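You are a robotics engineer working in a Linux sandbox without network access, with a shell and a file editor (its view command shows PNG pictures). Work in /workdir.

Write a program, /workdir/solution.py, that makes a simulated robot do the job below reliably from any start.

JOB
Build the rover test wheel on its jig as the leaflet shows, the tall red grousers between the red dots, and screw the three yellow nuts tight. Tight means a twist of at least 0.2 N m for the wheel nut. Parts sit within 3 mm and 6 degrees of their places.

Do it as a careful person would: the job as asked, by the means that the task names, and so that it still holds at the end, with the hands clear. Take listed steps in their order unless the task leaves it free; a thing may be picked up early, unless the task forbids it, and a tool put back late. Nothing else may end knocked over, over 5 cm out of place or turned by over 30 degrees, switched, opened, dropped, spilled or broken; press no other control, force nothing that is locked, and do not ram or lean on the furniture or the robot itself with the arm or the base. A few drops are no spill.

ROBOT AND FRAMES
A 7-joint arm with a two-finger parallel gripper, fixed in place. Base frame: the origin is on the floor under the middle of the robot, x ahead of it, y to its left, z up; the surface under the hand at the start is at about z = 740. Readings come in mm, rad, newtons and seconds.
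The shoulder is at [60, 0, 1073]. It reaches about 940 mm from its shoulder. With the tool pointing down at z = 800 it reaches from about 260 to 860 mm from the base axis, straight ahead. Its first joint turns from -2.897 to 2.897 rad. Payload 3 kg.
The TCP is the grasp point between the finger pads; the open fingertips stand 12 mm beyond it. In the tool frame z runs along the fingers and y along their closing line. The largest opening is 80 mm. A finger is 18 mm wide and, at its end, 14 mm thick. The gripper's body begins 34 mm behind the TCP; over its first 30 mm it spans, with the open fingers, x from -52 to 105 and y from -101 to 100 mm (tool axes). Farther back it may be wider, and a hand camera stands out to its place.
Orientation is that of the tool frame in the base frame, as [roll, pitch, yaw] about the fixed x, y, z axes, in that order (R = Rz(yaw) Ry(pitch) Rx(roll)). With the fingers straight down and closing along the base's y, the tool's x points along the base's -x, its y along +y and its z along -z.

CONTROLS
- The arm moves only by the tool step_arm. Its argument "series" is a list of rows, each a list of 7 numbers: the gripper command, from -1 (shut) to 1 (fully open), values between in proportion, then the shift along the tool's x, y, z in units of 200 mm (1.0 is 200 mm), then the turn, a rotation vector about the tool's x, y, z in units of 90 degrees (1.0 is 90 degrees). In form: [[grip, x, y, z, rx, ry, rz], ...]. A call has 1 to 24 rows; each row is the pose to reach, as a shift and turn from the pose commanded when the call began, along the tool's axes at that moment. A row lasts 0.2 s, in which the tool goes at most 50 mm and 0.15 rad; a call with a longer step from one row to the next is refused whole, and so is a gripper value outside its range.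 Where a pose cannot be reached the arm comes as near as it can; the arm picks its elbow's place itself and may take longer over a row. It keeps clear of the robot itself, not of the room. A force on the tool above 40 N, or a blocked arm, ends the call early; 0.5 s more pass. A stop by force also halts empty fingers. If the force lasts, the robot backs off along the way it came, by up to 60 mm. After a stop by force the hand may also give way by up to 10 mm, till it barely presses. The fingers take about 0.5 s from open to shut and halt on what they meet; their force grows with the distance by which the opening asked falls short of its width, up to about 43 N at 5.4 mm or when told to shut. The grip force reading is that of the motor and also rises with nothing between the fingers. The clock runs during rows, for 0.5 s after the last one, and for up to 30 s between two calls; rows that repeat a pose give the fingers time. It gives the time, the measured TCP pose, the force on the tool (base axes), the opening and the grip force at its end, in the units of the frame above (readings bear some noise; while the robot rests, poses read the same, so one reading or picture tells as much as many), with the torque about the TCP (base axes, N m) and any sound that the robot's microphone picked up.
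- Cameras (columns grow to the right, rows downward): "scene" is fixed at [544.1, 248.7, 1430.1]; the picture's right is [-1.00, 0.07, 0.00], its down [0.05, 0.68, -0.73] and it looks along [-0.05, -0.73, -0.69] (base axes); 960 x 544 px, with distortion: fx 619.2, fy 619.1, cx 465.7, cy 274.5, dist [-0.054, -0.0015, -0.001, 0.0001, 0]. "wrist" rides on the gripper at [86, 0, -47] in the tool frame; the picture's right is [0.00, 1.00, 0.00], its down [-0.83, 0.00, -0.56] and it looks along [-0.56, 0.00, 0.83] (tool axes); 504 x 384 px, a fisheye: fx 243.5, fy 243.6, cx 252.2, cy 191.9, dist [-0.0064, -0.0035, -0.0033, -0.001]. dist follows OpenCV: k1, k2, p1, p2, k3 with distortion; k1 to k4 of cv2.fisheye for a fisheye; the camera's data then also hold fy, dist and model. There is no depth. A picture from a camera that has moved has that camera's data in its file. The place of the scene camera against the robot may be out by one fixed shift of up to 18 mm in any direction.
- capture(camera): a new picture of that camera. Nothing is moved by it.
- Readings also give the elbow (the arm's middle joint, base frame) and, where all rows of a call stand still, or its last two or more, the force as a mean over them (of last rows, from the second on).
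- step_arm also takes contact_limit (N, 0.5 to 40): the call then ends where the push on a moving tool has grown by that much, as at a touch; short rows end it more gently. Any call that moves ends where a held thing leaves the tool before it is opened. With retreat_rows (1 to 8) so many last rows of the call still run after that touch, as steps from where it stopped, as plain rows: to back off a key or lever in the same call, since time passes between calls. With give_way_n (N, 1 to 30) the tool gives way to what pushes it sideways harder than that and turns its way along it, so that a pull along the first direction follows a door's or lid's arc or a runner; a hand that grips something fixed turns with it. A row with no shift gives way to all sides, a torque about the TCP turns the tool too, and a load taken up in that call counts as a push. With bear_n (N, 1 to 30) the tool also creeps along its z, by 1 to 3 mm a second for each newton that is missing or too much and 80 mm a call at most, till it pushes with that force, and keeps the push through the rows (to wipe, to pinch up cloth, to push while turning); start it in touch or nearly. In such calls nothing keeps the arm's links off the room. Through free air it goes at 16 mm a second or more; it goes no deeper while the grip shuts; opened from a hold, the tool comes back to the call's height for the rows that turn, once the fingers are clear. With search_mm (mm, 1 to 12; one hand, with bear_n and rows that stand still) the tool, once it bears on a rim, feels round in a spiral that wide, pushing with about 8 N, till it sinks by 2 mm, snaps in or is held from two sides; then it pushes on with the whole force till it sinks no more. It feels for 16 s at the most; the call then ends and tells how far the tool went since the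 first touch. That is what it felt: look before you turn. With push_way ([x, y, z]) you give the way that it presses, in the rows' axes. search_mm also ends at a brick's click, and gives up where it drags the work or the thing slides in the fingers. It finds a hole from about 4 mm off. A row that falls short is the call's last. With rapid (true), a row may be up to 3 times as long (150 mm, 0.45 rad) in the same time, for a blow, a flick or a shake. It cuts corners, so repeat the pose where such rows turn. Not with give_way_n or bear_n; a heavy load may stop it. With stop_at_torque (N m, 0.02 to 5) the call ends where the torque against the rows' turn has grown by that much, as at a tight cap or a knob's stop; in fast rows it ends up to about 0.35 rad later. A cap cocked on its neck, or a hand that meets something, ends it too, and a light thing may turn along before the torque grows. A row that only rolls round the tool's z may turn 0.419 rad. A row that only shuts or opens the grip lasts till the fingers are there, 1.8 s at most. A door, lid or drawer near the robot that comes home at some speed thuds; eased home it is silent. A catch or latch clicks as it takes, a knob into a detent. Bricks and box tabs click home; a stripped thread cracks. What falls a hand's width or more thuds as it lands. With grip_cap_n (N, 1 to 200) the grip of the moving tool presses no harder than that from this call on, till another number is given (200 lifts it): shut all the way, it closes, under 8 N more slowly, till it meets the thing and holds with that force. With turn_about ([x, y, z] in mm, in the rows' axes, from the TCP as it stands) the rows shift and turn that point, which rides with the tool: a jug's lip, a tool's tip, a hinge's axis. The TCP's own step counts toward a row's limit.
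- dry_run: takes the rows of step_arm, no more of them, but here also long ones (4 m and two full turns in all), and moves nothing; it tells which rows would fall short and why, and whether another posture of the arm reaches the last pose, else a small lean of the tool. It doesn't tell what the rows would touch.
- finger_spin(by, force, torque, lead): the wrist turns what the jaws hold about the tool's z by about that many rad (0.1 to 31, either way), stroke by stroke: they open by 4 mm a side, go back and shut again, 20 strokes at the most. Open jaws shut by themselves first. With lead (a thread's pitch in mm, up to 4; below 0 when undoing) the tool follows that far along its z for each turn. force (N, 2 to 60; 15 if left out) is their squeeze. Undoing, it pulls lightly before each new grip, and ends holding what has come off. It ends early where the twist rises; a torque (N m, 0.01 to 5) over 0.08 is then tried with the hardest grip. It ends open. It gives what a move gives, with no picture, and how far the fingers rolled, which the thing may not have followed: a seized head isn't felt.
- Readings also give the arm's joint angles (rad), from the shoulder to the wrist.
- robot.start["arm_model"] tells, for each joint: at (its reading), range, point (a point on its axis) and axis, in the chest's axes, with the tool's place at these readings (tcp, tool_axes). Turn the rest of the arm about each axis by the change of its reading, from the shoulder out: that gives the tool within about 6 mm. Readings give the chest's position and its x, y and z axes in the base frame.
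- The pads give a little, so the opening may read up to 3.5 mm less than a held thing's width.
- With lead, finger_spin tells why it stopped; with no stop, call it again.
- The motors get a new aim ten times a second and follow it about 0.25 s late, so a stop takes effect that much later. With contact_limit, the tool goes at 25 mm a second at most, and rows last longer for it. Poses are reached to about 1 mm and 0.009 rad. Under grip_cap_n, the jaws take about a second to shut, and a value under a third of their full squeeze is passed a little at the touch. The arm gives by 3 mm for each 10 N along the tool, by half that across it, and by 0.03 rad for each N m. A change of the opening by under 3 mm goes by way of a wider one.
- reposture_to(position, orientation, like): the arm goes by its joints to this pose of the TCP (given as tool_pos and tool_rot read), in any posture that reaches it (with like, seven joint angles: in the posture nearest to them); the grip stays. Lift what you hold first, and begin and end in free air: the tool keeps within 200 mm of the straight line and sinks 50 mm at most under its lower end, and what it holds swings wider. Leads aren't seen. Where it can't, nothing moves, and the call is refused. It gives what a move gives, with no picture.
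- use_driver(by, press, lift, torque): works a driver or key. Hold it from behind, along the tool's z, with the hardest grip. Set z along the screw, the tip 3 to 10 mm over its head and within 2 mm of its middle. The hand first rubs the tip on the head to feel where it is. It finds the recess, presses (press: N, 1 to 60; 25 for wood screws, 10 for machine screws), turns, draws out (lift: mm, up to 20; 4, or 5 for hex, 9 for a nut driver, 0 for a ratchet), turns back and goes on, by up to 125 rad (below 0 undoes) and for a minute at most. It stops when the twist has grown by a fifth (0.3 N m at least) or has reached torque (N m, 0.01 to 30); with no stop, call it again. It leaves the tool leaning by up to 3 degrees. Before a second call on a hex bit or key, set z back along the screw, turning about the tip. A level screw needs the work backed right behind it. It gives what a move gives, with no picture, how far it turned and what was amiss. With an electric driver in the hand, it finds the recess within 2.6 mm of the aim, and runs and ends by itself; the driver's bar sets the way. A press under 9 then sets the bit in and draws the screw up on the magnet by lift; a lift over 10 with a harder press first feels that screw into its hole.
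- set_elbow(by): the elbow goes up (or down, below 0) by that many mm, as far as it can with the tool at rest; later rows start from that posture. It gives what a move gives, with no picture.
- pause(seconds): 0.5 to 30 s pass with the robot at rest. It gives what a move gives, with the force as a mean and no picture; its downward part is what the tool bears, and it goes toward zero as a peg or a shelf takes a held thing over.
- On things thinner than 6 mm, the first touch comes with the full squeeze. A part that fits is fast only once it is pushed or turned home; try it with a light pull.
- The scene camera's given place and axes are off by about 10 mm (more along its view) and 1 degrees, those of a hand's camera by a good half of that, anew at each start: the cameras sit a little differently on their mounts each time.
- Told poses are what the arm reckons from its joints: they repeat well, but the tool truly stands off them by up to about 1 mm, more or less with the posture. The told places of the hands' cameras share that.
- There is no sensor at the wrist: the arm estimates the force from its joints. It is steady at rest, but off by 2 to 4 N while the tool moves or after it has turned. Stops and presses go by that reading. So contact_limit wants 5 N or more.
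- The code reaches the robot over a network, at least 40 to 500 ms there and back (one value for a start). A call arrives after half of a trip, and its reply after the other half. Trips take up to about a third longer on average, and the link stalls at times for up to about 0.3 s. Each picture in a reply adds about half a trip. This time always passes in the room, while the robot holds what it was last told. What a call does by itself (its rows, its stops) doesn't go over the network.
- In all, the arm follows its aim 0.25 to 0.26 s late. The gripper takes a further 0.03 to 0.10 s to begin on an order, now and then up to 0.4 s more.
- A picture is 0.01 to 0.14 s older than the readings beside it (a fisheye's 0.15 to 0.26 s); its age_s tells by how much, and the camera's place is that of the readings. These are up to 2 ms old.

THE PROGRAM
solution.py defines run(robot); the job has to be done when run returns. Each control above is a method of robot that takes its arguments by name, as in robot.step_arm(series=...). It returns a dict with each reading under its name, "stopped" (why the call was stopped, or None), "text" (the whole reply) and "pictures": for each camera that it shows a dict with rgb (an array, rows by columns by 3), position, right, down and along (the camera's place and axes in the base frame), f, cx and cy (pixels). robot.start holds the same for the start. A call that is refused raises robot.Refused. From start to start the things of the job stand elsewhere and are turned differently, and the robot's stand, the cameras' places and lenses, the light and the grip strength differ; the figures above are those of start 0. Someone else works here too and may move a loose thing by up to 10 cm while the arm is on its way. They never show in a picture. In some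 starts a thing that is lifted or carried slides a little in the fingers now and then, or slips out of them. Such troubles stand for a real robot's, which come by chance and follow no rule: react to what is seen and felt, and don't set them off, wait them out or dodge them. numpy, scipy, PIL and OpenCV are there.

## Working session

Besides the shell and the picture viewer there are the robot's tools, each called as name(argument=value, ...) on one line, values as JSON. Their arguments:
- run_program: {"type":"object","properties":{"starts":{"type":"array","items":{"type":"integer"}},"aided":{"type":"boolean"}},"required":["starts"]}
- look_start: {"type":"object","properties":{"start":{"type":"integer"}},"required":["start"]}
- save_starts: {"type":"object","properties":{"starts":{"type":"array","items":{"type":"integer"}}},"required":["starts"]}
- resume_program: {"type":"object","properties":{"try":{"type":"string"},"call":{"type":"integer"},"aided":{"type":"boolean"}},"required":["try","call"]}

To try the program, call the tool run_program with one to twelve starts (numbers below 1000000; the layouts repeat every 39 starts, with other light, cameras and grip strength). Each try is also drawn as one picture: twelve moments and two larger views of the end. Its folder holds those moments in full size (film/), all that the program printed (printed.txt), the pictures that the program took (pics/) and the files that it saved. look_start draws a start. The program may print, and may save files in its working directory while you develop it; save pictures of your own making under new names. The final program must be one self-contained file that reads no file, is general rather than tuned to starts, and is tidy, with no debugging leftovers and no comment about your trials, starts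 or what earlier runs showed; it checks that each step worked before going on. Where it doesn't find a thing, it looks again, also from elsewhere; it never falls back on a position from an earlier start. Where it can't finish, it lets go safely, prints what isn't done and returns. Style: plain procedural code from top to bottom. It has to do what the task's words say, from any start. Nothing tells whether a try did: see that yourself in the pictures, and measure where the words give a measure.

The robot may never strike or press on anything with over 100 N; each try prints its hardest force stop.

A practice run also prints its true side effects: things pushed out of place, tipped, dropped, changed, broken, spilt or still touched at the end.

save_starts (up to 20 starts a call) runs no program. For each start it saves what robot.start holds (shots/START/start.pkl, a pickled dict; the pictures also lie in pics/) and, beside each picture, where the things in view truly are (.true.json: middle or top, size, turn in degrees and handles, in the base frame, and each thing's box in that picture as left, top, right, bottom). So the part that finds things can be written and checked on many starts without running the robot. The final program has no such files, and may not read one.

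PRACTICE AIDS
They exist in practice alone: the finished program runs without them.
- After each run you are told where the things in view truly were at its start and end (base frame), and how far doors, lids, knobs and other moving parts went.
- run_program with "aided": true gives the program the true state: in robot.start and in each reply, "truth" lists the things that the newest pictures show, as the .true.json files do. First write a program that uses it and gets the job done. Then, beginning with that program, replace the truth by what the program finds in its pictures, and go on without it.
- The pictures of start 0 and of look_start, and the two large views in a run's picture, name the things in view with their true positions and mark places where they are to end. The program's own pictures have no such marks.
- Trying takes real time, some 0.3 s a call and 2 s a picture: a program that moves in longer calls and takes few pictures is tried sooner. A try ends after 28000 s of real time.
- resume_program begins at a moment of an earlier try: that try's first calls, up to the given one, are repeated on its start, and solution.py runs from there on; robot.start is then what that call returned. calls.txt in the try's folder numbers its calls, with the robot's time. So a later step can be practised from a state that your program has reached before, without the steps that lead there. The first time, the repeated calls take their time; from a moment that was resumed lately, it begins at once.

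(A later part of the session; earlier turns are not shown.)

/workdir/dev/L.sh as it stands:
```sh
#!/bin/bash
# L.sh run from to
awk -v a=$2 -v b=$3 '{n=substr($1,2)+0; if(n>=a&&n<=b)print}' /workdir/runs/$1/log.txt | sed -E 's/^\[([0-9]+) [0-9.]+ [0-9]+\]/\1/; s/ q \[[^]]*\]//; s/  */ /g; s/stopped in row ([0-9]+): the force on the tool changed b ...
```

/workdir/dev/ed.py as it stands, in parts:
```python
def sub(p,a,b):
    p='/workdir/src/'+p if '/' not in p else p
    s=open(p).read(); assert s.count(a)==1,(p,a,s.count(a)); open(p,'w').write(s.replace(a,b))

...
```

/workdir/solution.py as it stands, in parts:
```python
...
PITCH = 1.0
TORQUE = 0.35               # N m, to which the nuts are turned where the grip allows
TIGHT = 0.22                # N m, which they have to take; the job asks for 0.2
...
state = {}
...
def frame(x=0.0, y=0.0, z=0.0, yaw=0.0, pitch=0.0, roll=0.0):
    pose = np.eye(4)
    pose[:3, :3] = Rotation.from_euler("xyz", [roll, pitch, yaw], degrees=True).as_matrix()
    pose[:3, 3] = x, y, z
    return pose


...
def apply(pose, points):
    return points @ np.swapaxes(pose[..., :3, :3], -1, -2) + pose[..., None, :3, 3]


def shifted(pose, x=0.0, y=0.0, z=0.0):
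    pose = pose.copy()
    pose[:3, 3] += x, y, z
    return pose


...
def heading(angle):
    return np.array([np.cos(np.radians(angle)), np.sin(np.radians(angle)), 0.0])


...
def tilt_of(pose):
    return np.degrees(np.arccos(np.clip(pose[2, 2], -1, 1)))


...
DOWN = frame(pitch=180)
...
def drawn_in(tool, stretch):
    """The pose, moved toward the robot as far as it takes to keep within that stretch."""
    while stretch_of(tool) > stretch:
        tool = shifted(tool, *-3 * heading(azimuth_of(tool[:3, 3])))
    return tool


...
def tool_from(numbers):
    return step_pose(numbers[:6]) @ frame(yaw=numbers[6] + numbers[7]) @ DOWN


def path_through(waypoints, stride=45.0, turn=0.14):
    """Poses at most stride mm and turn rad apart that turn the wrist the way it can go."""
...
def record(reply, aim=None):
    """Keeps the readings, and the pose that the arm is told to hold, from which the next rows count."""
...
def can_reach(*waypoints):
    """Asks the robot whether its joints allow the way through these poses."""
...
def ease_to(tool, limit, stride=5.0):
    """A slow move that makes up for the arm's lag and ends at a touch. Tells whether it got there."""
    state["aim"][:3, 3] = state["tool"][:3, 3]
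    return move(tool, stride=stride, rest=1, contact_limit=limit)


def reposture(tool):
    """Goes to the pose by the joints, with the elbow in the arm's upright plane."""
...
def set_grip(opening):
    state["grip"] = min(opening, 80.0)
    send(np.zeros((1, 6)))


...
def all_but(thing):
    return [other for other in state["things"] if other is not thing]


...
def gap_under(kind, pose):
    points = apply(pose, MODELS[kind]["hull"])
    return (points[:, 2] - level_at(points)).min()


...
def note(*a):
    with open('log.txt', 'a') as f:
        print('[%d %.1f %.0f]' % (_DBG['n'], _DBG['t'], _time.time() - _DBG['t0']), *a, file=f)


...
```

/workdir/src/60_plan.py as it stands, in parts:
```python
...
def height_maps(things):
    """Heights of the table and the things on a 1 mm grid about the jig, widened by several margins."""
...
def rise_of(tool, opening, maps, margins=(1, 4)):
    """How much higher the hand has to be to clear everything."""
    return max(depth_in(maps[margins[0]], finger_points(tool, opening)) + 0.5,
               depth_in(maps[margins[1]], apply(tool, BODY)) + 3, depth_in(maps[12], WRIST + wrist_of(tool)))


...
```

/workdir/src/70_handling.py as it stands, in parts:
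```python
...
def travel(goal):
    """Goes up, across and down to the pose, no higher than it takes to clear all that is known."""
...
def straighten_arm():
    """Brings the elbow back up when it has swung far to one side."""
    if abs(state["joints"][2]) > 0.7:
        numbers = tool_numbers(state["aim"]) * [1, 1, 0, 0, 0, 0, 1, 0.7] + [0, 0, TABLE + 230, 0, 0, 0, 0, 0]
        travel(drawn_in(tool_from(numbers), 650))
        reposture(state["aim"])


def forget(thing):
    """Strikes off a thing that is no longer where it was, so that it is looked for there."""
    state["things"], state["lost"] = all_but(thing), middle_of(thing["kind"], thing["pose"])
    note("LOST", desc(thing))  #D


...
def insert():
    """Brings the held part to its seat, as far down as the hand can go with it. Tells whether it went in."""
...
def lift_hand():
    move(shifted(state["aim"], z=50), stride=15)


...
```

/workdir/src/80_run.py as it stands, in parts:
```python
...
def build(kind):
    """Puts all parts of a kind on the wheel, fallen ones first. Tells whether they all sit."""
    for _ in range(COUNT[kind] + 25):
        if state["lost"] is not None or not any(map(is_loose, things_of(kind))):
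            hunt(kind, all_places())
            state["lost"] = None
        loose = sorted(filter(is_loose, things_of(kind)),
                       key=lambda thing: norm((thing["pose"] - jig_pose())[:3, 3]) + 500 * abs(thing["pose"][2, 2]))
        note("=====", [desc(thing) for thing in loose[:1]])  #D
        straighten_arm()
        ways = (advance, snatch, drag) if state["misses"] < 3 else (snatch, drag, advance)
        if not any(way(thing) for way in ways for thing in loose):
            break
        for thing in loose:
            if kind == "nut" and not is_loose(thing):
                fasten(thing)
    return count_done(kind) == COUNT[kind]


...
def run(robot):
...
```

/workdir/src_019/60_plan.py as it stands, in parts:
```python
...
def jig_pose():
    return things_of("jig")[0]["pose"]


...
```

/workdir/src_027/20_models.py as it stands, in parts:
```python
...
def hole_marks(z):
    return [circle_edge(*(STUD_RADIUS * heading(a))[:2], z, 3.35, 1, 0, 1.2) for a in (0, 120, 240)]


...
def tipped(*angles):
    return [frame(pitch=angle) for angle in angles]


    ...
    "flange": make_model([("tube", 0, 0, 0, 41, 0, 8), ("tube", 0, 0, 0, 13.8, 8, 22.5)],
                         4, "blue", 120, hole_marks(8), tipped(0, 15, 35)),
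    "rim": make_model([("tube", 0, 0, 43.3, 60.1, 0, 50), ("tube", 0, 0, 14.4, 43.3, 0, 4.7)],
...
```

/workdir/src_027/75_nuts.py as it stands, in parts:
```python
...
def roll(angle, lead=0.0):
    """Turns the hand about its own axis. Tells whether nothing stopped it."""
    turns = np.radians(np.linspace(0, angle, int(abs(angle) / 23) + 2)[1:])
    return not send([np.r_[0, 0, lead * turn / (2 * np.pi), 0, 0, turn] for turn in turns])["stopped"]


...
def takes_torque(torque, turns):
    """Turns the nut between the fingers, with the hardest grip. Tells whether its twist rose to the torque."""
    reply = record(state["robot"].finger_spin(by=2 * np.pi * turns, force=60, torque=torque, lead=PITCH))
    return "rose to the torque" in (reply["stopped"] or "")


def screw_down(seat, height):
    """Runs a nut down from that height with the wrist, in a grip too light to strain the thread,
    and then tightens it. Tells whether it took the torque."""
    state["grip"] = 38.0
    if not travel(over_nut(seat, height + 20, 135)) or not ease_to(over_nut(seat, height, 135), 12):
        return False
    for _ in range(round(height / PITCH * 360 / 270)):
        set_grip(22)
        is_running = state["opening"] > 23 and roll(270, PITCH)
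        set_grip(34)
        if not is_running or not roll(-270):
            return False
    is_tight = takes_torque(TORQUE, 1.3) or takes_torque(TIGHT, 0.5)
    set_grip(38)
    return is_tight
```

```bash
cd /workdir && cat dev/x_drop3.py; for s in 10 15 33 18 8 20 2 13; do echo "== $s"; grep -E "found (jig|rim|keeper|flange)|^\[[0-9]+ [0-9.]+ [0-9]+\] jig|DROP|TRUE hub" runs/029_start$s/log.txt | head -8 | cut -c1-150; done
```

```text
_move = move
_budget = dict(flange=1, rim=1, keeper=1, tall=1, low=1, nut=1)
_skip = {}
def move(*w, **o):
    h = state['held']
    if h and o.get('stride') == 35 and len(w) > 6 and _budget.get(h['kind'], 0) > 0 and tilt_of(h['pose']) < 5:
        rng = np.random.default_rng(int(abs(h['pose'][0, 3] * 1000)))
        if count_done(h['kind']) >= _skip.setdefault(h['kind'], rng.integers(COUNT[h['kind']])):
            _budget[h['kind']] -= 1
            poses = path_through([state['aim'], *w], 35, 0.148)
            k = rng.integers(4, len(poses) - 3)
            start = state['aim']
            first = max(0, k - 18)
            while first > 0:
                n = min(first, 20)
                send(steps_to(start, poses[:n])); start = poses[n - 1]; poses = poses[n:]; first -= n; k -= n
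            rows = rows_of(steps_to(start, poses[:k + 3]))
            for r in rows[k:]:
                r[0] = (state['width'] + 24) / 40 - 1
            record(state['robot'].step_arm(series=rows))
            note('PRACTICE DROP', h['kind'], k, len(poses))
            set_grip(0)
            return False
    return _move(*w, **o)
== 10
[4 6.5 7]   TRUE hub flange [30.0, 776.0, 752.0] yaw 12.0 tilt 0 in tool [-156.9  -68.2  256.8]
[16 25.3 47] jig [-15.   637.69 792.63] yaw 89.8 tilt 0.0 q 0.74
[22 46.9 77] found rim [-21.81 449.72 764.61] yaw 51.3 tilt 0.0 q 0.69
[22 46.9 81] found keeper [-163.51  711.35  748.18] yaw -30.2 tilt 0.0 q 0.79
[22 46.9 85] found flange [ 30.83 776.86 750.73] yaw 102.2 tilt 0.1 q 0.78
[28 69.8 121]   TRUE hub flange [-45.0, 787.0, 752.0] yaw 8.0 tilt 0 in tool [-25.6  71.5  38.5]
[49 116.1 171] found flange [-45.26 787.97 750.83] yaw 97.4 tilt 0.6 q 0.82
[58 139.4 189] PRACTICE DROP flange 10 14
== 15
[4 5.4 6]   TRUE hub flange [512.0, 659.0, 752.0] yaw -158.0 tilt 0 in tool [-141.8  132.3  256.7]
[16 23.4 42] jig [546.02 496.64 791.27] yaw 45.1 tilt 0.0 q 0.74
[22 45.1 76] found rim [373.11 396.87 763.52] yaw 66.6 tilt 0.1 q 0.70
[22 45.1 80] found keeper [427.02 775.8  747.63] yaw 56.5 tilt 0.1 q 0.73
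[22 45.1 84] found flange [512.25 658.15 750.36] yaw 52.7 tilt 0.1 q 0.80
[31 77.3 131] PRACTICE DROP flange 10 14
[37 86.6 138]   TRUE hub flange [275.0, 404.0, 752.0] yaw -105.0 tilt 180 in tool [ -44.9 -285.   162.2]
[109 264.0 338] found flange [275.49 403.82 765.03] yaw -74.9 tilt 0.2 q 0.69
== 33
[4 6.0 7]   TRUE hub flange [117.0, 776.0, 752.0] yaw -105.0 tilt 0 in tool [-173.7   79.   256.3]
[16 24.6 44] jig [186.04 636.47 792.2 ] yaw 90.1 tilt 0.1 q 0.75
[22 46.4 72] found rim [148.45 464.89 764.69] yaw 39.4 tilt 0.2 q 0.76
[22 46.4 76] found keeper [-74.54 652.36 747.56] yaw 80.4 tilt 0.1 q 0.80
[22 46.4 81] found flange [118.54 775.34 750.25] yaw 104.8 tilt 0.1 q 0.83
[31 78.4 128] PRACTICE DROP flange 10 14
[37 86.0 133]   TRUE hub flange [112.0, 788.0, 752.0] yaw 61.0 tilt 180 in tool [-172.5  -20.2  162.2]
[53 123.2 182] found flange [113.4  786.8  765.94] yaw -28.8 tilt 0.4 q 0.62
== 18
[4 5.7 8]   TRUE hub flange [331.0, 406.0, 752.0] yaw 37.0 tilt 0 in tool [123.2   9.9 256.8]
[16 24.2 41] jig [439.97 531.14 792.26] yaw 45.3 tilt 0.0 q 0.76
[22 46.1 71] found keeper [391.34 815.41 747.97] yaw -5.3 tilt 0.1 q 0.71
[22 46.1 74] found flange [331.58 404.76 750.28] yaw 7.1 tilt 0.0 q 0.82
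[43 107.5 157] found rim [122.45 465.91 764.41] yaw 55.6 tilt 0.1 q 0.80
[54 137.9 177] PRACTICE DROP flange 9 14
[60 145.4 182]   TRUE hub flange [329.0, 405.0, 752.0] yaw 35.0 tilt 0 in tool [ -2.9  -7.4 165.2]
[75 177.5 217] found flange [329.06 404.74 750.52] yaw -114.5 tilt 0.0 q 0.85
== 8
[4 5.6 7]   TRUE hub flange [556.0, 669.0, 752.0] yaw 63.0 tilt 0 in tool [-171.6    2.4  256.5]
[16 25.4 45] jig [474.87 566.8  792.49] yaw 45.0 tilt 0.1 q 0.70
[22 48.2 72] found rim [374.69 401.32 764.89] yaw 14.0 tilt 0.2 q 0.62
[22 48.2 75] found keeper [411.61 762.03 748.19] yaw 53.2 tilt 0.1 q 0.67
[22 48.2 78] found flange [555.82 668.78 750.84] yaw 33.4 tilt 0.1 q 0.73
[32 82.9 129] PRACTICE DROP flange 4 22
[55 129.3 181] found flange [556.75 669.21 750.61] yaw -86.5 tilt 0.0 q 0.81
[67 156.1 205]   TRUE hub flange [476.0, 567.0, 873.0] yaw -45.0 tilt 0 in tool [-3.9 -0.  10.1]
== 20
[4 7.2 9]   TRUE hub flange [769.0, 234.0, 752.0] yaw 4.0 tilt 0 in tool [-127.9 -126.   257.5]
[16 25.9 43] jig [636.94 315.23 792.74] yaw 0.2 tilt 0.1 q 0.77
[22 47.7 69] found rim [450.23 352.06 765.08] yaw 66.1 tilt 0.1 q 0.73
[22 47.7 73] found keeper [721.28 516.69 747.96] yaw 98.4 tilt 0.1 q 0.76
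[22 47.7 77] found flange [768.77 234.29 751.08] yaw 94.5 tilt 0.0 q 0.76
[31 76.4 125] PRACTICE DROP flange 8 14
[37 82.7 130]   TRUE hub flange [781.0, 270.0, 752.0] yaw 17.0 tilt 0 in tool [ -35.7 -110.7  163.7]
[52 116.1 173] found flange [780.7  270.44 751.08] yaw -133.2 tilt 0.2 q 0.88
== 2
[4 6.5 7]   TRUE hub flange [557.0, 599.0, 752.0] yaw -126.0 tilt 0 in tool [-171.1   -9.1  256.9]
[16 24.3 40] jig [475.38 496.07 792.45] yaw 45.1 tilt 0.1 q 0.71
[22 45.5 63] found rim [360.43 364.97 764.69] yaw 37.3 tilt 0.2 q 0.67
[22 45.5 64] found keeper [362.96 676.43 747.9 ] yaw 100.2 tilt 0.2 q 0.78
[22 45.5 67] found flange [557.36 598.58 750.44] yaw 84.5 tilt 0.1 q 0.76
[31 74.8 120] PRACTICE DROP flange 8 14
[37 82.2 126]   TRUE hub flange [538.0, 570.0, 757.0] yaw -144.0 tilt 6 in tool [ -3.5  64.6 158.6]
[54 117.8 167] found flange [538.28 569.87 755.43] yaw -54.3 tilt 7.1 q 0.80
== 13
[4 5.1 6]   TRUE hub flange [602.0, 637.0, 752.0] yaw -40.0 tilt 0 in tool [-172.6   19.3  257. ]
[16 22.9 42] jig [510.2  531.67 792.49] yaw 45.0 tilt 0.0 q 0.74
[22 44.4 73] found rim [334.27 427.77 765.02] yaw -15.8 tilt 0.1 q 0.65
[22 44.4 78] found keeper [400.95 738.91 748.31] yaw 23.1 tilt 0.1 q 0.77
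[22 44.4 82] found flange [602.15 636.49 750.81] yaw 50.5 tilt 0.0 q 0.81
[32 77.7 130] PRACTICE DROP flange 8 30
[38 85.7 135]   TRUE hub flange [585.0, 619.0, 752.0] yaw -58.0 tilt 0 in tool [ 27.7  -0.9 164.2]
[55 121.8 186] found flange [584.31 618.58 750.59] yaw -87.8 tilt 0.1 q 0.84
```

```bash
cd /workdir && cp -r src src_029 && cat dev/ed.py dev/x_dragtest.py dev/x_drop2.py && python3 - <<'EOF'
exec(open('dev/ed.py').read())
sub('20_models.py','4, "blue", 120, hole_marks(8), tipped(0, 15, 35))','4, "blue", 120, hole_marks(8), tipped(0, 15, 35, 180))')
sub('75_nuts.py','''    reply = record(state["robot"].finger_spin(by=2 * np.pi * turns, force=60, torque=torque, lead=PITCH))
''','''    reply = record(state["robot"].finger_spin(by=2 * np.pi * turns, force=60, torque=torque, lead=PITCH))
    set_grip(38)
    if state["joints"][6] > 0:
        roll(-180)
''')
sub('75_nuts.py','''    """Turns the nut between the fingers, with the hardest grip. Tells whether its twist rose to the torque."""''','''    """Turns the nut with the hardest grip, lets go and takes the wrist back from the end of its range.
    Tells whether the twist rose to the torque."""''')
sub('75_nuts.py','''    is_tight = takes_torque(TORQUE, 1.3) or takes_torque(TIGHT, 0.5)
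    set_grip(38)
    return is_tight''','''    return takes_torque(TORQUE, 1.3) or takes_torque(TIGHT, 0.5)''')
sub('70_handling.py','''        travel(drawn_in(tool_from(numbers), 650))
        reposture(state["aim"])''','''        if travel(drawn_in(tool_from(numbers), 650)):
            reposture(state["aim"])''')
sub('80_run.py','''        ways = (advance, snatch, drag) if state["misses"] < 3 else (snatch, drag, advance)
        if not any(way(thing) for way in ways for thing in loose):
            break''','''        ways = (advance, turn_over, snatch, drag) if state["misses"] < 3 else (turn_over, snatch, drag, advance)
        goes = sorted(itertools.product(ways, loose), key=lambda go: abs(go[1]["pose"][2, 2]) > 0.7)
        if not any(way(thing) for way, thing in goes):
            break''')
open('src/60_plan.py','a').write('''

def plan_turn_over(flange, maps):
    """Tool poses that roll a flange from its knob over the far edge of its disc, held by the
    corners of the pads where the disc is just narrow enough; or None."""
    ways = []
    for yaw in range(0, 360, 15):
        edge = frame(*flange["pose"][:3, 3], yaw) @ frame(41, 0, -4)
        tool = edge @ frame(-54, yaw=180) @ DOWN @ frame(pitch=45) @ frame(-9, 0, -12)
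        turns = [edge @ frame(pitch=angle) @ inv(edge) for angle in range(0, 91, 10)]
        way = [shifted(turn @ tool, z=-gap_under("flange", turn @ flange["pose"])) for turn in turns]
        way.append(shifted(way[-1], *25 * heading(yaw)[:2], -5))
        if max(rise_of(pose, 80, maps) for pose in way) < 0:
            ways.append((sum(map(strain_of, way)), way))
    ways.sort(key=lambda pair: pair[0])
    return next((way for cost, way in ways if cost < np.inf and can_reach(way[0], way[-1])), None)
''')
open('src/70_handling.py','a').write('''

def turn_over(thing):
    """Lays a flange that has landed on its knob back on its disc, to be looked at afresh.
    Tells whether there was a way to try."""
    is_overturned = thing["kind"] == "flange" and tilt_of(thing["pose"]) > 170
    way = is_overturned and plan_turn_over(thing, height_maps(all_but(thing)))
    if not way:
        return False
    note("TURN")  #D
    state.update(grip=80.0, misses=0)
    if travel(way[0] @ frame(z=-30)):
        if ease_to(way[0], 7, 3):
            set_grip(0)
            move(*way, stride=5, turn=0.07, contact_limit=20)
            set_grip(80)
        lift_hand()
        forget(thing)
    return True
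''')
EOF
cat > dev/x_flip.py <<'EOF'
_move = move
_budget = dict(flange=1)
def move(*w, **o):
    h = state['held']
    if h and o.get('stride') == 35 and len(w) > 6 and _budget.get(h['kind'], 0) > 0 and tilt_of(h['pose']) < 5:
        _budget[h['kind']] -= 1
        rng = np.random.default_rng(int(abs(h['pose'][0, 3] * 1000)))
        poses = path_through([state['aim'], *w], 4, 0.148)
        r = rng.uniform(30, 60)
        k = next(k for k, p in enumerate(poses) if norm((p - jig_pose())[:2, 3]) < r)
        _move(w[0], poses[k], stride=35, rest=1)
        set_grip(60)
        note('PRACTICE DROP', h['kind'], r)
        set_grip(0)
        return False
    return _move(*w, **o)
_build = build
def build(kind):
    return kind == 'flange' and _build(kind)
EOF
python3 - <<'EOF'
import sys; sys.path.insert(0,'/workdir')
import subprocess; subprocess.run('python3 dev/build.py dev/x_flip.py',shell=True,cwd='/workdir')
import solution as s, numpy as np
np.set_printoptions(precision=2,suppress=True)
edge=s.frame(0,0,22.5,0)@s.frame(41,0,-4)
for y in (0,180):
  for p in (45,-45):
    tool = edge @ s.frame(-54, yaw=y) @ s.DOWN @ s.frame(pitch=p) @ s.frame(-9, 0, -12)
    print(y,p,'x',tool[:3,0],'z',tool[:3,2],'pos',tool[:3,3])
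print(s.apply(edge@s.frame(pitch=90)@np.linalg.inv(edge), np.array([-13,0,18.5])))
EOF
```

```text
def sub(p,a,b):
    p='/workdir/src/'+p if '/' not in p else p
    s=open(p).read(); assert s.count(a)==1,(p,a,s.count(a)); open(p,'w').write(s.replace(a,b))

def rep(p,name,new):
    import re
    p='/workdir/src/'+p; s=open(p).read()
    m=re.search(r'^def '+name+r'\(.*?(?=\n\n\n|\Z)',s,re.S|re.M); assert m,name
    open(p,'w').write((s[:m.start()]+new.strip('\n')+s[m.end():]).replace('\n'*6,'\n'*3).rstrip('\n')+'\n')
def build(kind):
    if kind == 'flange':
        drag(things_of('keeper')[0]); hunt('keeper', all_places())
        for kind in ('low', 'nut'):
            _skip[kind] = 0
            t = things_of(kind)[0]
            maps = height_maps(all_but(t))
            ch = places_for(t, MODELS[kind]['rests'][:1], maps)
            if pick_up(t, *plan_pick(t, ch[0], maps)):
                set_down(ch)
            lift_hand()
            if not missing(kind): continue
            hunt(kind, all_places())
            for _ in range(2):
                drag(things_of(kind)[-1]); hunt(kind, all_places())
    return False
_move = move
_budget = dict(tall=1, low=1, nut=1)
def move(*w, **o):
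    h = state['held']
    if h and o.get('stride') == 35 and len(w) > 6 and _budget.get(h['kind'], 0) > 0 and h['pose'][2, 3] > 744 and tilt_of(h['pose']) < 5 and count_done(h['kind']) >= COUNT[h['kind']] // 2:
        _budget[h['kind']] -= 1
        rng = np.random.default_rng(int(abs(h['pose'][0, 3] * 1000)))
        out = unit((w[-1] - jig_pose())[:2, 3]) * rng.uniform(5, 30) + rng.normal(0, 4, 2)
        _move(*w[:-2], drawn_in(shifted(w[-1], *out), 712), stride=35, turn=0.148)
        note('PRACTICE DROP', h['kind'], out)
        set_grip(state['width'] + 20)
        set_grip(0)
        return False
    return _move(*w, **o)
1774 lines
0 45 x [-0.71  0.    0.71] z [-0.71  0.   -0.71] pos [ 1.85  0.   20.62]
0 -45 x [-0.71  0.   -0.71] z [ 0.71  0.   -0.71] pos [-15.12   0.    33.35]
180 45 x [ 0.71 -0.    0.71] z [ 0.71 -0.   -0.71] pos [-27.85   0.    20.62]
180 -45 x [ 0.71 -0.   -0.71] z [-0.71  0.   -0.71] pos [-10.88  -0.    33.35]
[[41.   0.  72.5]]
```

```bash
cd /workdir && python3 - <<'EOF'
exec(open('dev/ed.py').read())
sub('60_plan.py','range(0, 91, 10)]','range(0, 101, 10)]')
sub('60_plan.py','*25 * heading(yaw)[:2], -5)','*15 * heading(yaw)[:2], -5)')
EOF
sed -i 's/< 4500/< 1200/' dev/debug.py; python3 dev/build.py dev/x_flip.py; sed -i 's/< 1200/< 4500/' dev/debug.py
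```

```text
1774 lines
```

run_program(starts=[10,15,33,2,20,26,5], aided=true)

```text
start 10: the program ran to its end; ended at 419 s after 173 calls; force stops 0; side effects: none; picture: runs/030_start10/film.png
truly, at the start (base frame, mm): hub flange middle [30.0, 776.0, 752.0], turned 12.0 degrees; slotted rim middle [-21.0, 449.0, 765.0], turned -38.0 degrees; tall grouser middle [188.0, 627.0, 768.0], turned 84.0 degrees; low grouser middle [135.0, 626.0, 768.0], turned 84.0 degrees; low grouser middle [239.0, 616.0, 768.0], turned 84.0 degrees; tall grouser middle [246.0, 688.0, 768.0], turned 84.0 degrees; low grouser middle [142.0, 693.0, 768.0], turned 84.0 degrees; low grouser middle [194.0, 688.0, 768.0], turned 84.0 degrees; tall grouser middle [149.0, 765.0, 768.0], turned 84.0 degrees; low grouser middle [200.0, 754.0, 768.0], turned 84.0 degrees; low grouser middle [252.0, 749.0, 768.0], turned 84.0 degrees; keeper disc middle [-164.0, 710.0, 748.0], turned 0.0 degrees; wheel nut middle [125.0, 556.0, 759.0], turned 174.0 degrees; wheel nut middle [184.0, 570.0, 759.0], turned 31.0 degrees; wheel nut middle [235.0, 545.0, 759.0], turned 174.0 degrees; parts board middle [191.0, 655.0, 748.0], turned -6.0 degrees
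truly, at the end (base frame, mm): hub flange middle [135.0, 739.0, 787.0], turned -5.0 degrees; slotted rim middle [-21.0, 449.0, 765.0], turned -38.0 degrees; tall grouser middle [188.0, 627.0, 768.0], turned 84.0 degrees; low grouser middle [135.0, 626.0, 768.0], turned 84.0 degrees; low grouser middle [239.0, 616.0, 768.0], turned 84.0 degrees; tall grouser middle [246.0, 688.0, 768.0], turned 84.0 degrees; low grouser middle [145.0, 693.0, 768.0], turned 84.0 degrees; low grouser middle [194.0, 688.0, 768.0], turned 84.0 degrees; tall grouser middle [154.0, 765.0, 771.0], turned 84.0 degrees; low grouser middle [200.0, 754.0, 768.0], turned 84.0 degrees; low grouser middle [252.0, 749.0, 768.0], turned 84.0 degrees; keeper disc middle [-164.0, 710.0, 748.0], turned 0.0 degrees; wheel nut middle [125.0, 556.0, 759.0], turned 174.0 degrees; wheel nut middle [184.0, 570.0, 759.0], turned 31.0 degrees; wheel nut middle [235.0, 545.0, 759.0], turned 174.0 degrees; wheel leaflet middle [-24.0, 944.0, 873.0], turned 1.0 degrees
Not done: 1 of 1 hub flange
Not done: 1 of 1 slotted rim
Not done: 3 of 3 tall grousers
Not done: 6 of 6 low grousers
Not done: 1 of 1 keeper disc
Not done: 3 of 3 tight wheel nuts

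start 15: the program ran to its end; ended at 248 s after 127 calls; force stops 0; side effects: none; picture: runs/030_start15/film.png
truly, at the start (base frame, mm): hub flange middle [512.0, 659.0, 752.0], turned -158.0 degrees; slotted rim middle [372.0, 397.0, 765.0], turned -24.0 degrees; tall grouser middle [693.0, 325.0, 768.0], turned 40.0 degrees; low grouser middle [655.0, 362.0, 768.0], turned 40.0 degrees; low grouser middle [722.0, 282.0, 768.0], turned 40.0 degrees; tall grouser middle [778.0, 329.0, 768.0], turned 40.0 degrees; low grouser middle [707.0, 405.0, 768.0], turned 40.0 degrees; low grouser middle [740.0, 365.0, 768.0], turned 40.0 degrees; tall grouser middle [762.0, 451.0, 768.0], turned 40.0 degrees; low grouser middle [791.0, 408.0, 768.0], turned 40.0 degrees; low grouser middle [825.0, 368.0, 768.0], turned 40.0 degrees; keeper disc middle [427.0, 776.0, 748.0], turned -33.0 degrees; wheel nut middle [599.0, 319.0, 759.0], turned 130.0 degrees; wheel nut middle [650.0, 282.0, 759.0], turned -180.0 degrees; wheel nut middle [670.0, 234.0, 759.0], turned 130.0 degrees
truly, at the end (base frame, mm): hub flange middle [546.0, 496.0, 782.0], turned -45.0 degrees; slotted rim middle [372.0, 397.0, 765.0], turned -24.0 degrees; tall grouser middle [693.0, 325.0, 768.0], turned 40.0 degrees; low grouser middle [655.0, 362.0, 768.0], turned 40.0 degrees; low grouser middle [722.0, 282.0, 768.0], turned 40.0 degrees; tall grouser middle [778.0, 329.0, 768.0], turned 40.0 degrees; low grouser middle [707.0, 405.0, 768.0], turned 40.0 degrees; low grouser middle [740.0, 365.0, 768.0], turned 40.0 degrees; tall grouser middle [762.0, 451.0, 768.0], turned 40.0 degrees; low grouser middle [791.0, 408.0, 768.0], turned 40.0 degrees; low grouser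 middle [825.0, 368.0, 768.0], turned 40.0 degrees; keeper disc middle [427.0, 776.0, 748.0], turned -33.0 degrees; wheel nut middle [599.0, 319.0, 759.0], turned 130.0 degrees; wheel nut middle [650.0, 282.0, 759.0], turned -180.0 degrees; wheel nut middle [670.0, 234.0, 759.0], turned 130.0 degrees; wheel leaflet middle [768.0, 697.0, 873.0], turned -45.0 degrees
Not done: 1 of 1 slotted rim
Not done: 3 of 3 tall grousers
Not done: 6 of 6 low grousers
Not done: 1 of 1 keeper disc
Not done: 3 of 3 tight wheel nuts

start 33: the program crashed; ended at 1121 s after 425 calls; force stops 0; side effects: none; picture: runs/030_start33/film.png
truly, at the start (base frame, mm): hub flange middle [117.0, 776.0, 752.0], turned -105.0 degrees; slotted rim middle [147.0, 465.0, 765.0], turned 69.0 degrees; tall grouser middle [371.0, 537.0, 768.0], turned 85.0 degrees; low grouser middle [319.0, 536.0, 768.0], turned 85.0 degrees; low grouser middle [422.0, 528.0, 768.0], turned 85.0 degrees; tall grouser middle [428.0, 600.0, 768.0], turned 85.0 degrees; low grouser middle [324.0, 603.0, 768.0], turned 85.0 degrees; low grouser middle [376.0, 598.0, 768.0], turned 85.0 degrees; tall grouser middle [330.0, 675.0, 768.0], turned 85.0 degrees; low grouser middle [381.0, 665.0, 768.0], turned 85.0 degrees; low grouser middle [433.0, 661.0, 768.0], turned 85.0 degrees; keeper disc middle [-76.0, 653.0, 748.0], turned -10.0 degrees; wheel nut middle [310.0, 466.0, 759.0], turned 175.0 degrees; wheel nut middle [365.0, 461.0, 759.0], turned 175.0 degrees; wheel nut middle [420.0, 457.0, 759.0], turned 175.0 degrees
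truly, at the end (base frame, mm): hub flange middle [258.0, 816.0, 754.0], turned -176.0 degrees; slotted rim middle [147.0, 465.0, 765.0], turned 69.0 degrees; tall grouser middle [371.0, 537.0, 768.0], turned 85.0 degrees; low grouser middle [319.0, 536.0, 768.0], turned 85.0 degrees; low grouser middle [422.0, 528.0, 768.0], turned 85.0 degrees; tall grouser middle [428.0, 600.0, 768.0], turned 85.0 degrees; low grouser middle [324.0, 603.0, 768.0], turned 85.0 degrees; low grouser middle [376.0, 598.0, 768.0], turned 85.0 degrees; tall grouser middle [330.0, 675.0, 768.0], turned 85.0 degrees; low grouser middle [381.0, 665.0, 768.0], turned 85.0 degrees; low grouser middle [433.0, 661.0, 768.0], turned 85.0 degrees; keeper disc middle [-76.0, 653.0, 748.0], turned -10.0 degrees; wheel nut middle [310.0, 466.0, 759.0], turned 175.0 degrees; wheel nut middle [365.0, 461.0, 759.0], turned 175.0 degrees; wheel nut middle [420.0, 457.0, 759.0], turned 175.0 degrees; wheel leaflet middle [197.0, 941.0, 873.0], turned 0.0 degrees
Traceback (most recent call last):
  File "solution.py", line 1694, in run
    if not build(kind):
           ~~~~~^^^^^^
  File "solution.py", line 1774, in build
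    return kind == 'flange' and _build(kind)
                                ~~~~~~^^^^^^
  File "solution.py", line 1671, in build
    if not any(way(thing) for way, thing in goes):
           ~~~^^^^^^^^^^^^^^^^^^^^^^^^^^^^^^^^^^^
  File "solution.py", line 1671, in <genexpr>
    if not any(way(thing) for way, thing in goes):
               ~~~^^^^^^^
  File "solution.py", line 1428, in drag
    if travel(outside):
       ~~~~~~^^^^^^^^^
  File "solution.py", line 1230, in travel
    return move(way[0], *way, goal, stride=35, turn=0.148, rest=1)
  File "solution.py", line 1771, in move
    return _move(*w, **o)
  File "solution.py", line 718, in move
    reply = send(steps_to(start, batch), **options)
  File "solution.py", line 699, in send
    return record(state["robot"].step_arm(series=rows_of(steps), **options), state["aim"] @ step_pose(steps[-1]))
  File "solution.py", line 679, in record
    note_reply(reply)  #D
    ~~~~~~~~~~^^^^^^^
  File "solution.py", line 1737, in note_reply
    assert _time.time() - _DBG['t0'] < 1200, 'practice time cap'
           ^^^^^^^^^^^^^^^^^^^^^^^^^^^^^^^^
AssertionError: practice time cap

start 2: the program ran to its end; ended at 159 s after 81 calls; force stops 0; side effects: none; picture: runs/030_start2/film.png
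truly, at the start (base frame, mm): hub flange middle [557.0, 599.0, 752.0], turned -126.0 degrees; slotted rim middle [360.0, 365.0, 765.0], turned 67.0 degrees; tall grouser middle [588.0, 309.0, 768.0], turned 50.0 degrees; low grouser middle [544.0, 338.0, 768.0], turned 50.0 degrees; low grouser middle [624.0, 271.0, 768.0], turned 50.0 degrees; tall grouser middle [671.0, 326.0, 768.0], turned 50.0 degrees; low grouser middle [588.0, 389.0, 768.0], turned 50.0 degrees; low grouser middle [627.0, 356.0, 768.0], turned 50.0 degrees; tall grouser middle [634.0, 445.0, 768.0], turned 50.0 degrees; low grouser middle [671.0, 407.0, 768.0], turned 50.0 degrees; low grouser middle [710.0, 373.0, 768.0], turned 50.0 degrees; keeper disc middle [362.0, 677.0, 748.0], turned 10.0 degrees; wheel nut middle [496.0, 286.0, 759.0], turned 140.0 degrees; wheel nut middle [538.0, 250.0, 759.0], turned 140.0 degrees; wheel nut middle [576.0, 227.0, 759.0], turned 150.0 degrees; sample tin middle [677.0, 175.0, 757.0], turned -38.0 degrees
truly, at the end (base frame, mm): hub flange middle [476.0, 496.0, 782.0], turned 75.0 degrees; slotted rim middle [360.0, 365.0, 765.0], turned 67.0 degrees; tall grouser middle [588.0, 309.0, 768.0], turned 50.0 degrees; low grouser middle [544.0, 338.0, 768.0], turned 50.0 degrees; low grouser middle [624.0, 271.0, 768.0], turned 50.0 degrees; tall grouser middle [671.0, 326.0, 768.0], turned 50.0 degrees; low grouser middle [588.0, 389.0, 768.0], turned 50.0 degrees; low grouser middle [627.0, 356.0, 768.0], turned 50.0 degrees; tall grouser middle [634.0, 445.0, 768.0], turned 50.0 degrees; low grouser middle [671.0, 407.0, 768.0], turned 50.0 degrees; low grouser middle [710.0, 373.0, 768.0], turned 50.0 degrees; keeper disc middle [362.0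, 677.0, 748.0], turned 10.0 degrees; wheel nut middle [496.0, 286.0, 759.0], turned 140.0 degrees; wheel nut middle [538.0, 250.0, 759.0], turned 140.0 degrees; wheel nut middle [576.0, 227.0, 759.0], turned 150.0 degrees; wheel leaflet middle [689.0, 710.0, 873.0], turned -45.0 degrees
Not done: 1 of 1 slotted rim
Not done: 3 of 3 tall grousers
Not done: 6 of 6 low grousers
Not done: 1 of 1 keeper disc
Not done: 3 of 3 tight wheel nuts

start 20: the program ran to its end; ended at 162 s after 80 calls; force stops 0; side effects: none; picture: runs/030_start20/film.png
truly, at the start (base frame, mm): hub flange middle [769.0, 234.0, 752.0], turned 4.0 degrees; slotted rim middle [450.0, 353.0, 765.0], turned 96.0 degrees; tall grouser middle [543.0, 87.0, 768.0], turned 1.0 degrees; low grouser middle [536.0, 139.0, 768.0], turned 1.0 degrees; low grouser middle [538.0, 35.0, 768.0], turned 1.0 degrees; tall grouser middle [611.0, 36.0, 768.0], turned 1.0 degrees; low grouser middle [603.0, 140.0, 768.0], turned 1.0 degrees; low grouser middle [604.0, 88.0, 768.0], turned 1.0 degrees; tall grouser middle [676.0, 142.0, 768.0], turned 1.0 degrees; low grouser middle [671.0, 89.0, 768.0], turned 1.0 degrees; low grouser middle [672.0, 37.0, 768.0], turned 1.0 degrees; keeper disc middle [722.0, 517.0, 748.0], turned -112.0 degrees; wheel nut middle [465.0, 141.0, 759.0], turned 91.0 degrees; wheel nut middle [466.0, 86.0, 759.0], turned 91.0 degrees; wheel nut middle [483.0, 16.0, 759.0], turned 56.0 degrees; sample tin middle [552.0, -143.0, 757.0], turned -102.0 degrees
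truly, at the end (base frame, mm): hub flange middle [637.0, 315.0, 782.0], turned -90.0 degrees; slotted rim middle [450.0, 353.0, 765.0], turned 96.0 degrees; tall grouser middle [543.0, 87.0, 768.0], turned 1.0 degrees; low grouser middle [536.0, 139.0, 768.0], turned 1.0 degrees; low grouser middle [538.0, 35.0, 768.0], turned 1.0 degrees; tall grouser middle [611.0, 36.0, 768.0], turned 1.0 degrees; low grouser middle [603.0, 140.0, 768.0], turned 1.0 degrees; low grouser middle [604.0, 88.0, 768.0], turned 1.0 degrees; tall grouser middle [676.0, 142.0, 768.0], turned 1.0 degrees; low grouser middle [671.0, 89.0, 768.0], turned 1.0 degrees; low grouser middle [672.0, 37.0, 768.0], turned 1.0 degrees; keeper disc middle [722.0, 517.0, 748.0], turned -112.0 degrees; wheel nut middle [465.0, 141.0, 759.0], turned 91.0 degrees; wheel nut middle [466.0, 86.0, 759.0], turned 91.0 degrees; wheel nut middle [483.0, 16.0, 759.0], turned 56.0 degrees; wheel leaflet middle [946.0, 280.0, 873.0], turned -92.0 degrees
Not done: 1 of 1 slotted rim
Not done: 3 of 3 tall grousers
Not done: 6 of 6 low grousers
Not done: 1 of 1 keeper disc
Not done: 3 of 3 tight wheel nuts

start 26: the program crashed; ended at 1093 s after 405 calls; force stops 0; side effects: none; picture: runs/030_start26/film.png
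truly, at the start (base frame, mm): hub flange middle [6.0, 761.0, 752.0], turned 67.0 degrees; slotted rim middle [-64.0, 433.0, 765.0], turned -116.0 degrees; tall grouser middle [248.0, 604.0, 768.0], turned 104.0 degrees; low grouser middle [199.0, 586.0, 768.0], turned 104.0 degrees; low grouser middle [300.0, 611.0, 768.0], turned 104.0 degrees; tall grouser middle [282.0, 682.0, 768.0], turned 104.0 degrees; low grouser middle [182.0, 651.0, 768.0], turned 104.0 degrees; low grouser middle [233.0, 664.0, 768.0], turned 104.0 degrees; tall grouser middle [165.0, 721.0, 768.0], turned 104.0 degrees; low grouser middle [216.0, 729.0, 768.0], turned 104.0 degrees; low grouser middle [267.0, 741.0, 768.0], turned 104.0 degrees; keeper disc middle [-196.0, 677.0, 748.0], turned -120.0 degrees; wheel nut middle [228.0, 518.0, 759.0], turned -170.0 degrees; wheel nut middle [266.0, 530.0, 759.0], turned -166.0 degrees; wheel nut middle [320.0, 543.0, 759.0], turned -166.0 degrees; sample tin middle [405.0, 552.0, 757.0], turned 7.0 degrees
truly, at the end (base frame, mm): hub flange middle [125.0, 609.0, 752.0], turned -125.0 degrees; slotted rim middle [-64.0, 433.0, 765.0], turned -116.0 degrees; tall grouser middle [248.0, 604.0, 768.0], turned 104.0 degrees; low grouser middle [199.0, 586.0, 768.0], turned 104.0 degrees; low grouser middle [300.0, 611.0, 768.0], turned 104.0 degrees; tall grouser middle [282.0, 682.0, 768.0], turned 104.0 degrees; low grouser middle [182.0, 651.0, 768.0], turned 104.0 degrees; low grouser middle [233.0, 664.0, 768.0], turned 104.0 degrees; tall grouser middle [165.0, 721.0, 768.0], turned 104.0 degrees; low grouser middle [216.0, 729.0, 768.0], turned 104.0 degrees; low grouser middle [267.0, 741.0, 768.0], turned 104.0 degrees;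 keeper disc middle [-196.0, 677.0, 748.0], turned -120.0 degrees; wheel nut middle [228.0, 518.0, 759.0], turned -170.0 degrees; wheel nut middle [266.0, 530.0, 759.0], turned -166.0 degrees; wheel nut middle [320.0, 543.0, 759.0], turned -166.0 degrees; parts board middle [241.0, 632.0, 748.0], turned 14.0 degrees
Traceback (most recent call last):
  File "solution.py", line 1694, in run
    if not build(kind):
           ~~~~~^^^^^^
  File "solution.py", line 1774, in build
    return kind == 'flange' and _build(kind)
                                ~~~~~~^^^^^^
  File "solution.py", line 1671, in build
    if not any(way(thing) for way, thing in goes):
           ~~~^^^^^^^^^^^^^^^^^^^^^^^^^^^^^^^^^^^
  File "solution.py", line 1671, in <genexpr>
    if not any(way(thing) for way, thing in goes):
               ~~~^^^^^^^
  File "solution.py", line 1428, in drag
    if travel(outside):
       ~~~~~~^^^^^^^^^
  File "solution.py", line 1230, in travel
    return move(way[0], *way, goal, stride=35, turn=0.148, rest=1)
  File "solution.py", line 1771, in move
    return _move(*w, **o)
  File "solution.py", line 718, in move
    reply = send(steps_to(start, batch), **options)
  File "solution.py", line 699, in send
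    return record(state["robot"].step_arm(series=rows_of(steps), **options), state["aim"] @ step_pose(steps[-1]))
  File "solution.py", line 679, in record
    note_reply(reply)  #D
    ~~~~~~~~~~^^^^^^^
  File "solution.py", line 1737, in note_reply
    assert _time.time() - _DBG['t0'] < 1200, 'practice time cap'
           ^^^^^^^^^^^^^^^^^^^^^^^^^^^^^^^^
AssertionError: practice time cap

start 5: the program crashed; ended at 1127 s after 443 calls; force stops 0; side effects: none; picture: runs/030_start5/film.png
truly, at the start (base frame, mm): hub flange middle [223.0, 769.0, 752.0], turned -96.0 degrees; slotted rim middle [-16.0, 563.0, 765.0], turned 165.0 degrees; tall grouser middle [402.0, 587.0, 768.0], turned 104.0 degrees; low grouser middle [353.0, 570.0, 768.0], turned 104.0 degrees; low grouser middle [454.0, 594.0, 768.0], turned 104.0 degrees; tall grouser middle [437.0, 665.0, 768.0], turned 104.0 degrees; low grouser middle [337.0, 635.0, 768.0], turned 104.0 degrees; low grouser middle [388.0, 647.0, 768.0], turned 104.0 degrees; tall grouser middle [320.0, 705.0, 768.0], turned 104.0 degrees; low grouser middle [372.0, 712.0, 768.0], turned 104.0 degrees; low grouser middle [422.0, 724.0, 768.0], turned 104.0 degrees; keeper disc middle [-20.0, 735.0, 748.0], turned 46.0 degrees; wheel nut middle [366.0, 500.0, 759.0], turned -166.0 degrees; wheel nut middle [420.0, 513.0, 759.0], turned -166.0 degrees; wheel nut middle [479.0, 546.0, 759.0], turned -52.0 degrees
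truly, at the end (base frame, mm): hub flange middle [217.0, 778.0, 752.0], turned 130.0 degrees; slotted rim middle [-16.0, 563.0, 765.0], turned 165.0 degrees; tall grouser middle [402.0, 587.0, 768.0], turned 104.0 degrees; low grouser middle [353.0, 570.0, 768.0], turned 103.0 degrees; low grouser middle [455.0, 594.0, 768.0], turned 103.0 degrees; tall grouser middle [437.0, 665.0, 768.0], turned 104.0 degrees; low grouser middle [337.0, 635.0, 768.0], turned 103.0 degrees; low grouser middle [388.0, 647.0, 768.0], turned 103.0 degrees; tall grouser middle [320.0, 705.0, 768.0], turned 103.0 degrees; low grouser middle [372.0, 712.0, 768.0], turned 103.0 degrees; low grouser middle [423.0, 724.0, 768.0], turned 103.0 degrees; keeper disc middle [-20.0, 735.0, 748.0], turned 46.0 degrees; wheel nut middle [366.0, 501.0, 759.0], turned -167.0 degrees; wheel nut middle [420.0, 513.0, 759.0], turned -167.0 degrees; wheel nut middle [480.0, 544.0, 759.0], turned -53.0 degrees; wheel leaflet middle [177.0, 943.0, 873.0], turned -1.0 degrees
Traceback (most recent call last):
  File "solution.py", line 1694, in run
    if not build(kind):
           ~~~~~^^^^^^
  File "solution.py", line 1774, in build
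    return kind == 'flange' and _build(kind)
                                ~~~~~~^^^^^^
  File "solution.py", line 1663, in build
    hunt(kind, all_places())
    ~~~~^^^^^^^^^^^^^^^^^^^^
  File "solution.py", line 1588, in hunt
    fits += scour(kind, look_round(spot, 110 + 1.5 * size), spot, 20, likely + [lead["pose"]])[:1]
                        ~~~~~~~~~~^^^^^^^^^^^^^^^^^^^^^^^^
  File "solution.py", line 1519, in look_round
    return look_at(point, *[(turn, distance) for turn in turns])
  File "solution.py", line 1506, in look_at
    travel(shifted(pose, z=max(0, rise_of(pose, 80, height_maps(state["things"]), (12, 12)) + 10)))
    ~~~~~~^^^^^^^^^^^^^^^^^^^^^^^^^^^^^^^^^^^^^^^^^^^^^^^^^^^^^^^^^^^^^^^^^^^^^^^^^^^^^^^^^^^^^^^^^
  File "solution.py", line 1230, in travel
    return move(way[0], *way, goal, stride=35, turn=0.148, rest=1)
  File "solution.py", line 1771, in move
    return _move(*w, **o)
  File "solution.py", line 718, in move
    reply = send(steps_to(start, batch), **options)
  File "solution.py", line 699, in send
    return record(state["robot"].step_arm(series=rows_of(steps), **options), state["aim"] @ step_pose(steps[-1]))
  File "solution.py", line 679, in record
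    note_reply(reply)  #D
    ~~~~~~~~~~^^^^^^^
  File "solution.py", line 1737, in note_reply
    assert _time.time() - _DBG['t0'] < 1200, 'practice time cap'
           ^^^^^^^^^^^^^^^^^^^^^^^^^^^^^^^^
AssertionError: practice time cap
```

```bash
cd /workdir && for s in 10 15 33 26 5; do echo "== $s"; grep -E "found flange|DROP|TRUE hub|TURN|DRAG" runs/030_start$s/log.txt | sed -n 3,14p | sed -E 's/^\[([0-9]+) [0-9.]+ [0-9]+\]/\1/; s/in tool.*//; s/  */ /g' | tr '\n' ';' | cut -c1-900; echo; done; dev/L.sh 030_start15 55 72 130
```

```text
== 10
32 PRACTICE DROP flange 43.70927270827119;38 TRUE hub flange [135.0, 739.0, 787.0] yaw -5.0 tilt 59 ;

== 15
32 PRACTICE DROP flange 59.44729071495103;38 TRUE hub flange [512.0, 657.0, 752.0] yaw -158.0 tilt 0 ;55 found flange [511.9 657.49 750.34] yaw 172.2 tilt 0.1 q 0.85;73 TRUE hub flange [511.0, 619.0, 752.0] yaw 142.0 tilt 0 ;90 found flange [511.39 619.03 750.45] yaw -7.7 tilt 0.2 q 0.86;102 TRUE hub flange [546.0, 496.0, 872.0] yaw -40.0 tilt 0 ;112 TRUE hub flange [546.0, 496.0, 782.0] yaw -45.0 tilt 0 ;

== 33
32 PRACTICE DROP flange 45.03001116101102;38 TRUE hub flange [227.0, 798.0, 752.0] yaw 168.0 tilt 180 ;55 found flange [227.93 797.09 751.18] yaw 122.3 tilt 180.0 q 0.83;55 DRAG2;66 TRUE hub flange [230.0, 798.0, 752.0] yaw 175.0 tilt 180 ;83 found flange [231.11 797.11 751.05] yaw -54.4 tilt 180.0 q 0.81;83 DRAG2;93 TRUE hub flange [233.0, 798.0, 752.0] yaw -179.0 tilt 180 ;110 found flange [234.47 797.42 751.22] yaw 81.9 tilt 180.0 q 0.81;110 DRAG2;120 TRUE hub flange [235.0, 801.0, 752.0] yaw -179.0 tilt 180 ;137 found flange [235.97 799.89 751.25] yaw -155.5 tilt 179.7 q 0.81;

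== 26
25 TRUE hub flange [83.0, 763.0, 752.0] yaw 70.0 tilt 0 ;46 found flange [ 82.79 762.43 750.48] yaw -80.1 tilt 0.3 q 0.89;56 PRACTICE DROP flange 39.016310052391205;62 TRUE hub flange [99.0, 723.0, 752.0] yaw -129.0 tilt 180 ;79 found flange [ 98.72 722.96 752.1 ] yaw -9.4 tilt 179.9 q 0.83;79 DRAG2;90 TRUE hub flange [107.0, 715.0, 752.0] yaw -125.0 tilt 180 ;105 found flange [106.6 715.16 751.94] yaw 135.1 tilt 179.5 q 0.84;105 DRAG2;115 TRUE hub flange [110.0, 726.0, 752.0] yaw -136.0 tilt 180 ;132 found flange [109.78 726.06 752.23] yaw -122.7 tilt 180.0 q 0.83;132 DRAG2;

== 5
33 PRACTICE DROP flange 44.348010987416785;40 TRUE hub flange [219.0, 750.0, 752.0] yaw 86.0 tilt 180 ;57 found flange [218.97 749.75 751.73] yaw 24.7 tilt 179.3 q 0.76;57 DRAG2;67 TRUE hub flange [251.0, 717.0, 752.0] yaw 105.0 tilt 180 ;84 found flange [251.04 717.23 751.75] yaw -170.3 tilt 179.2 q 0.78;84 DRAG2;94 TRUE hub flange [230.0, 722.0, 752.0] yaw 112.0 tilt 180 ;111 found flange [229.71 721.87 751.87] yaw 13.9 tilt 179.3 q 0.78;111 DRAG2;121 TRUE hub flange [201.0, 773.0, 752.0] yaw 112.0 tilt 180 ;138 found flange [200.33 773.39 751.91] yaw 82.5 tilt 179.4 q 0.77;

55 close flange [511.9 657.49 750.34] yaw 172.2 tilt 0.1 q 0.85 pitch -0
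55 found flange [511.9 657.49 750.34] yaw 172.2 tilt 0.1 q 0.85
55 ===== ['flange [511.9 657.49 750.34] yaw 172.2 tilt 0.1 q 0.00']
56 . [476.2 596.9 968.9] F [2.1 0.5 -1.5] op 79.9 0.0 
57 . [478.1 595.0 969.9] F [0.6 0.0 -2.3] op 79.9 0.1 
57 plan flange [511.9 657.49 750.34] yaw 172.2 tilt 0.1 q 0.00 cost 4.7 [ 28. 40. -5. 10. 709.]
58 . [512.7 656.7 837.7] F [2.2 0.2 -0.1] op 40.0 0.1 
59 . [512.4 656.8 837.6] F [2.3 0.0 0.3] op 40.0 0.2 
60 . [512.5 656.8 837.7] F [2.4 0.0 0.1] op 40.0 0.0 
61 confirm flange [511.73 657.2 750.4 ] yaw 172.4 tilt 0.1 q 0.84 [0.84 0.84 0.84] [0.13 0.31 0.06 0.11] [-0.01 0.01 0.02 0. ]
62 . [512.0 657.1 789.8] F [-0.3 -0.4 -0.4] op 40.0 0.0 
63 . [511.9 657.2 790.0] F [-0.2 -0.4 -0.8] op 40.0 0.2 
64 confirm flange [511.83 657.29 750.38] yaw 172.3 tilt 0.1 q 0.85 [0.85 0.85 0.83] [-0.09 -0.1 -0.01 -0.05] [-0. -0. -0. -0.01]
65 . [512.1 657.0 761.3] F [-0.1 -0.3 1.2] op 40.0 0.1 
65 at grip [ 0.42 -0.15 0.8 0.03 0.03 0.03]
66 . [512.2 657.1 761.4] F [0.0 -0.6 1.1] op 27.4 35.2 
67 . [527.7 584.4 883.2] F [-0.4 0.9 0.5] op 0.0 27.6 stopped in row 18: the held thing left the tool; the commanded pose is now t
67 LOST flange [527.56 584.31 872.18] yaw 115.0 tilt 2.4 q 0.00
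68 . [527.7 584.4 883.2] F [-0.6 1.0 0.7] op 40.0 0.2 
69 . [527.5 584.4 933.1] F [0.3 1.4 0.0] op 40.0 0.0 
70 . [530.7 585.7 933.1] F [-2.0 0.1 -0.2] op 79.9 0.1 
71 . [530.9 585.6 915.9] F [-0.6 0.5 0.5] op 79.9 0.0 
72 . [530.9 585.6 916.0] F [-0.8 0.5 0.3] op 79.9 0.1 
```

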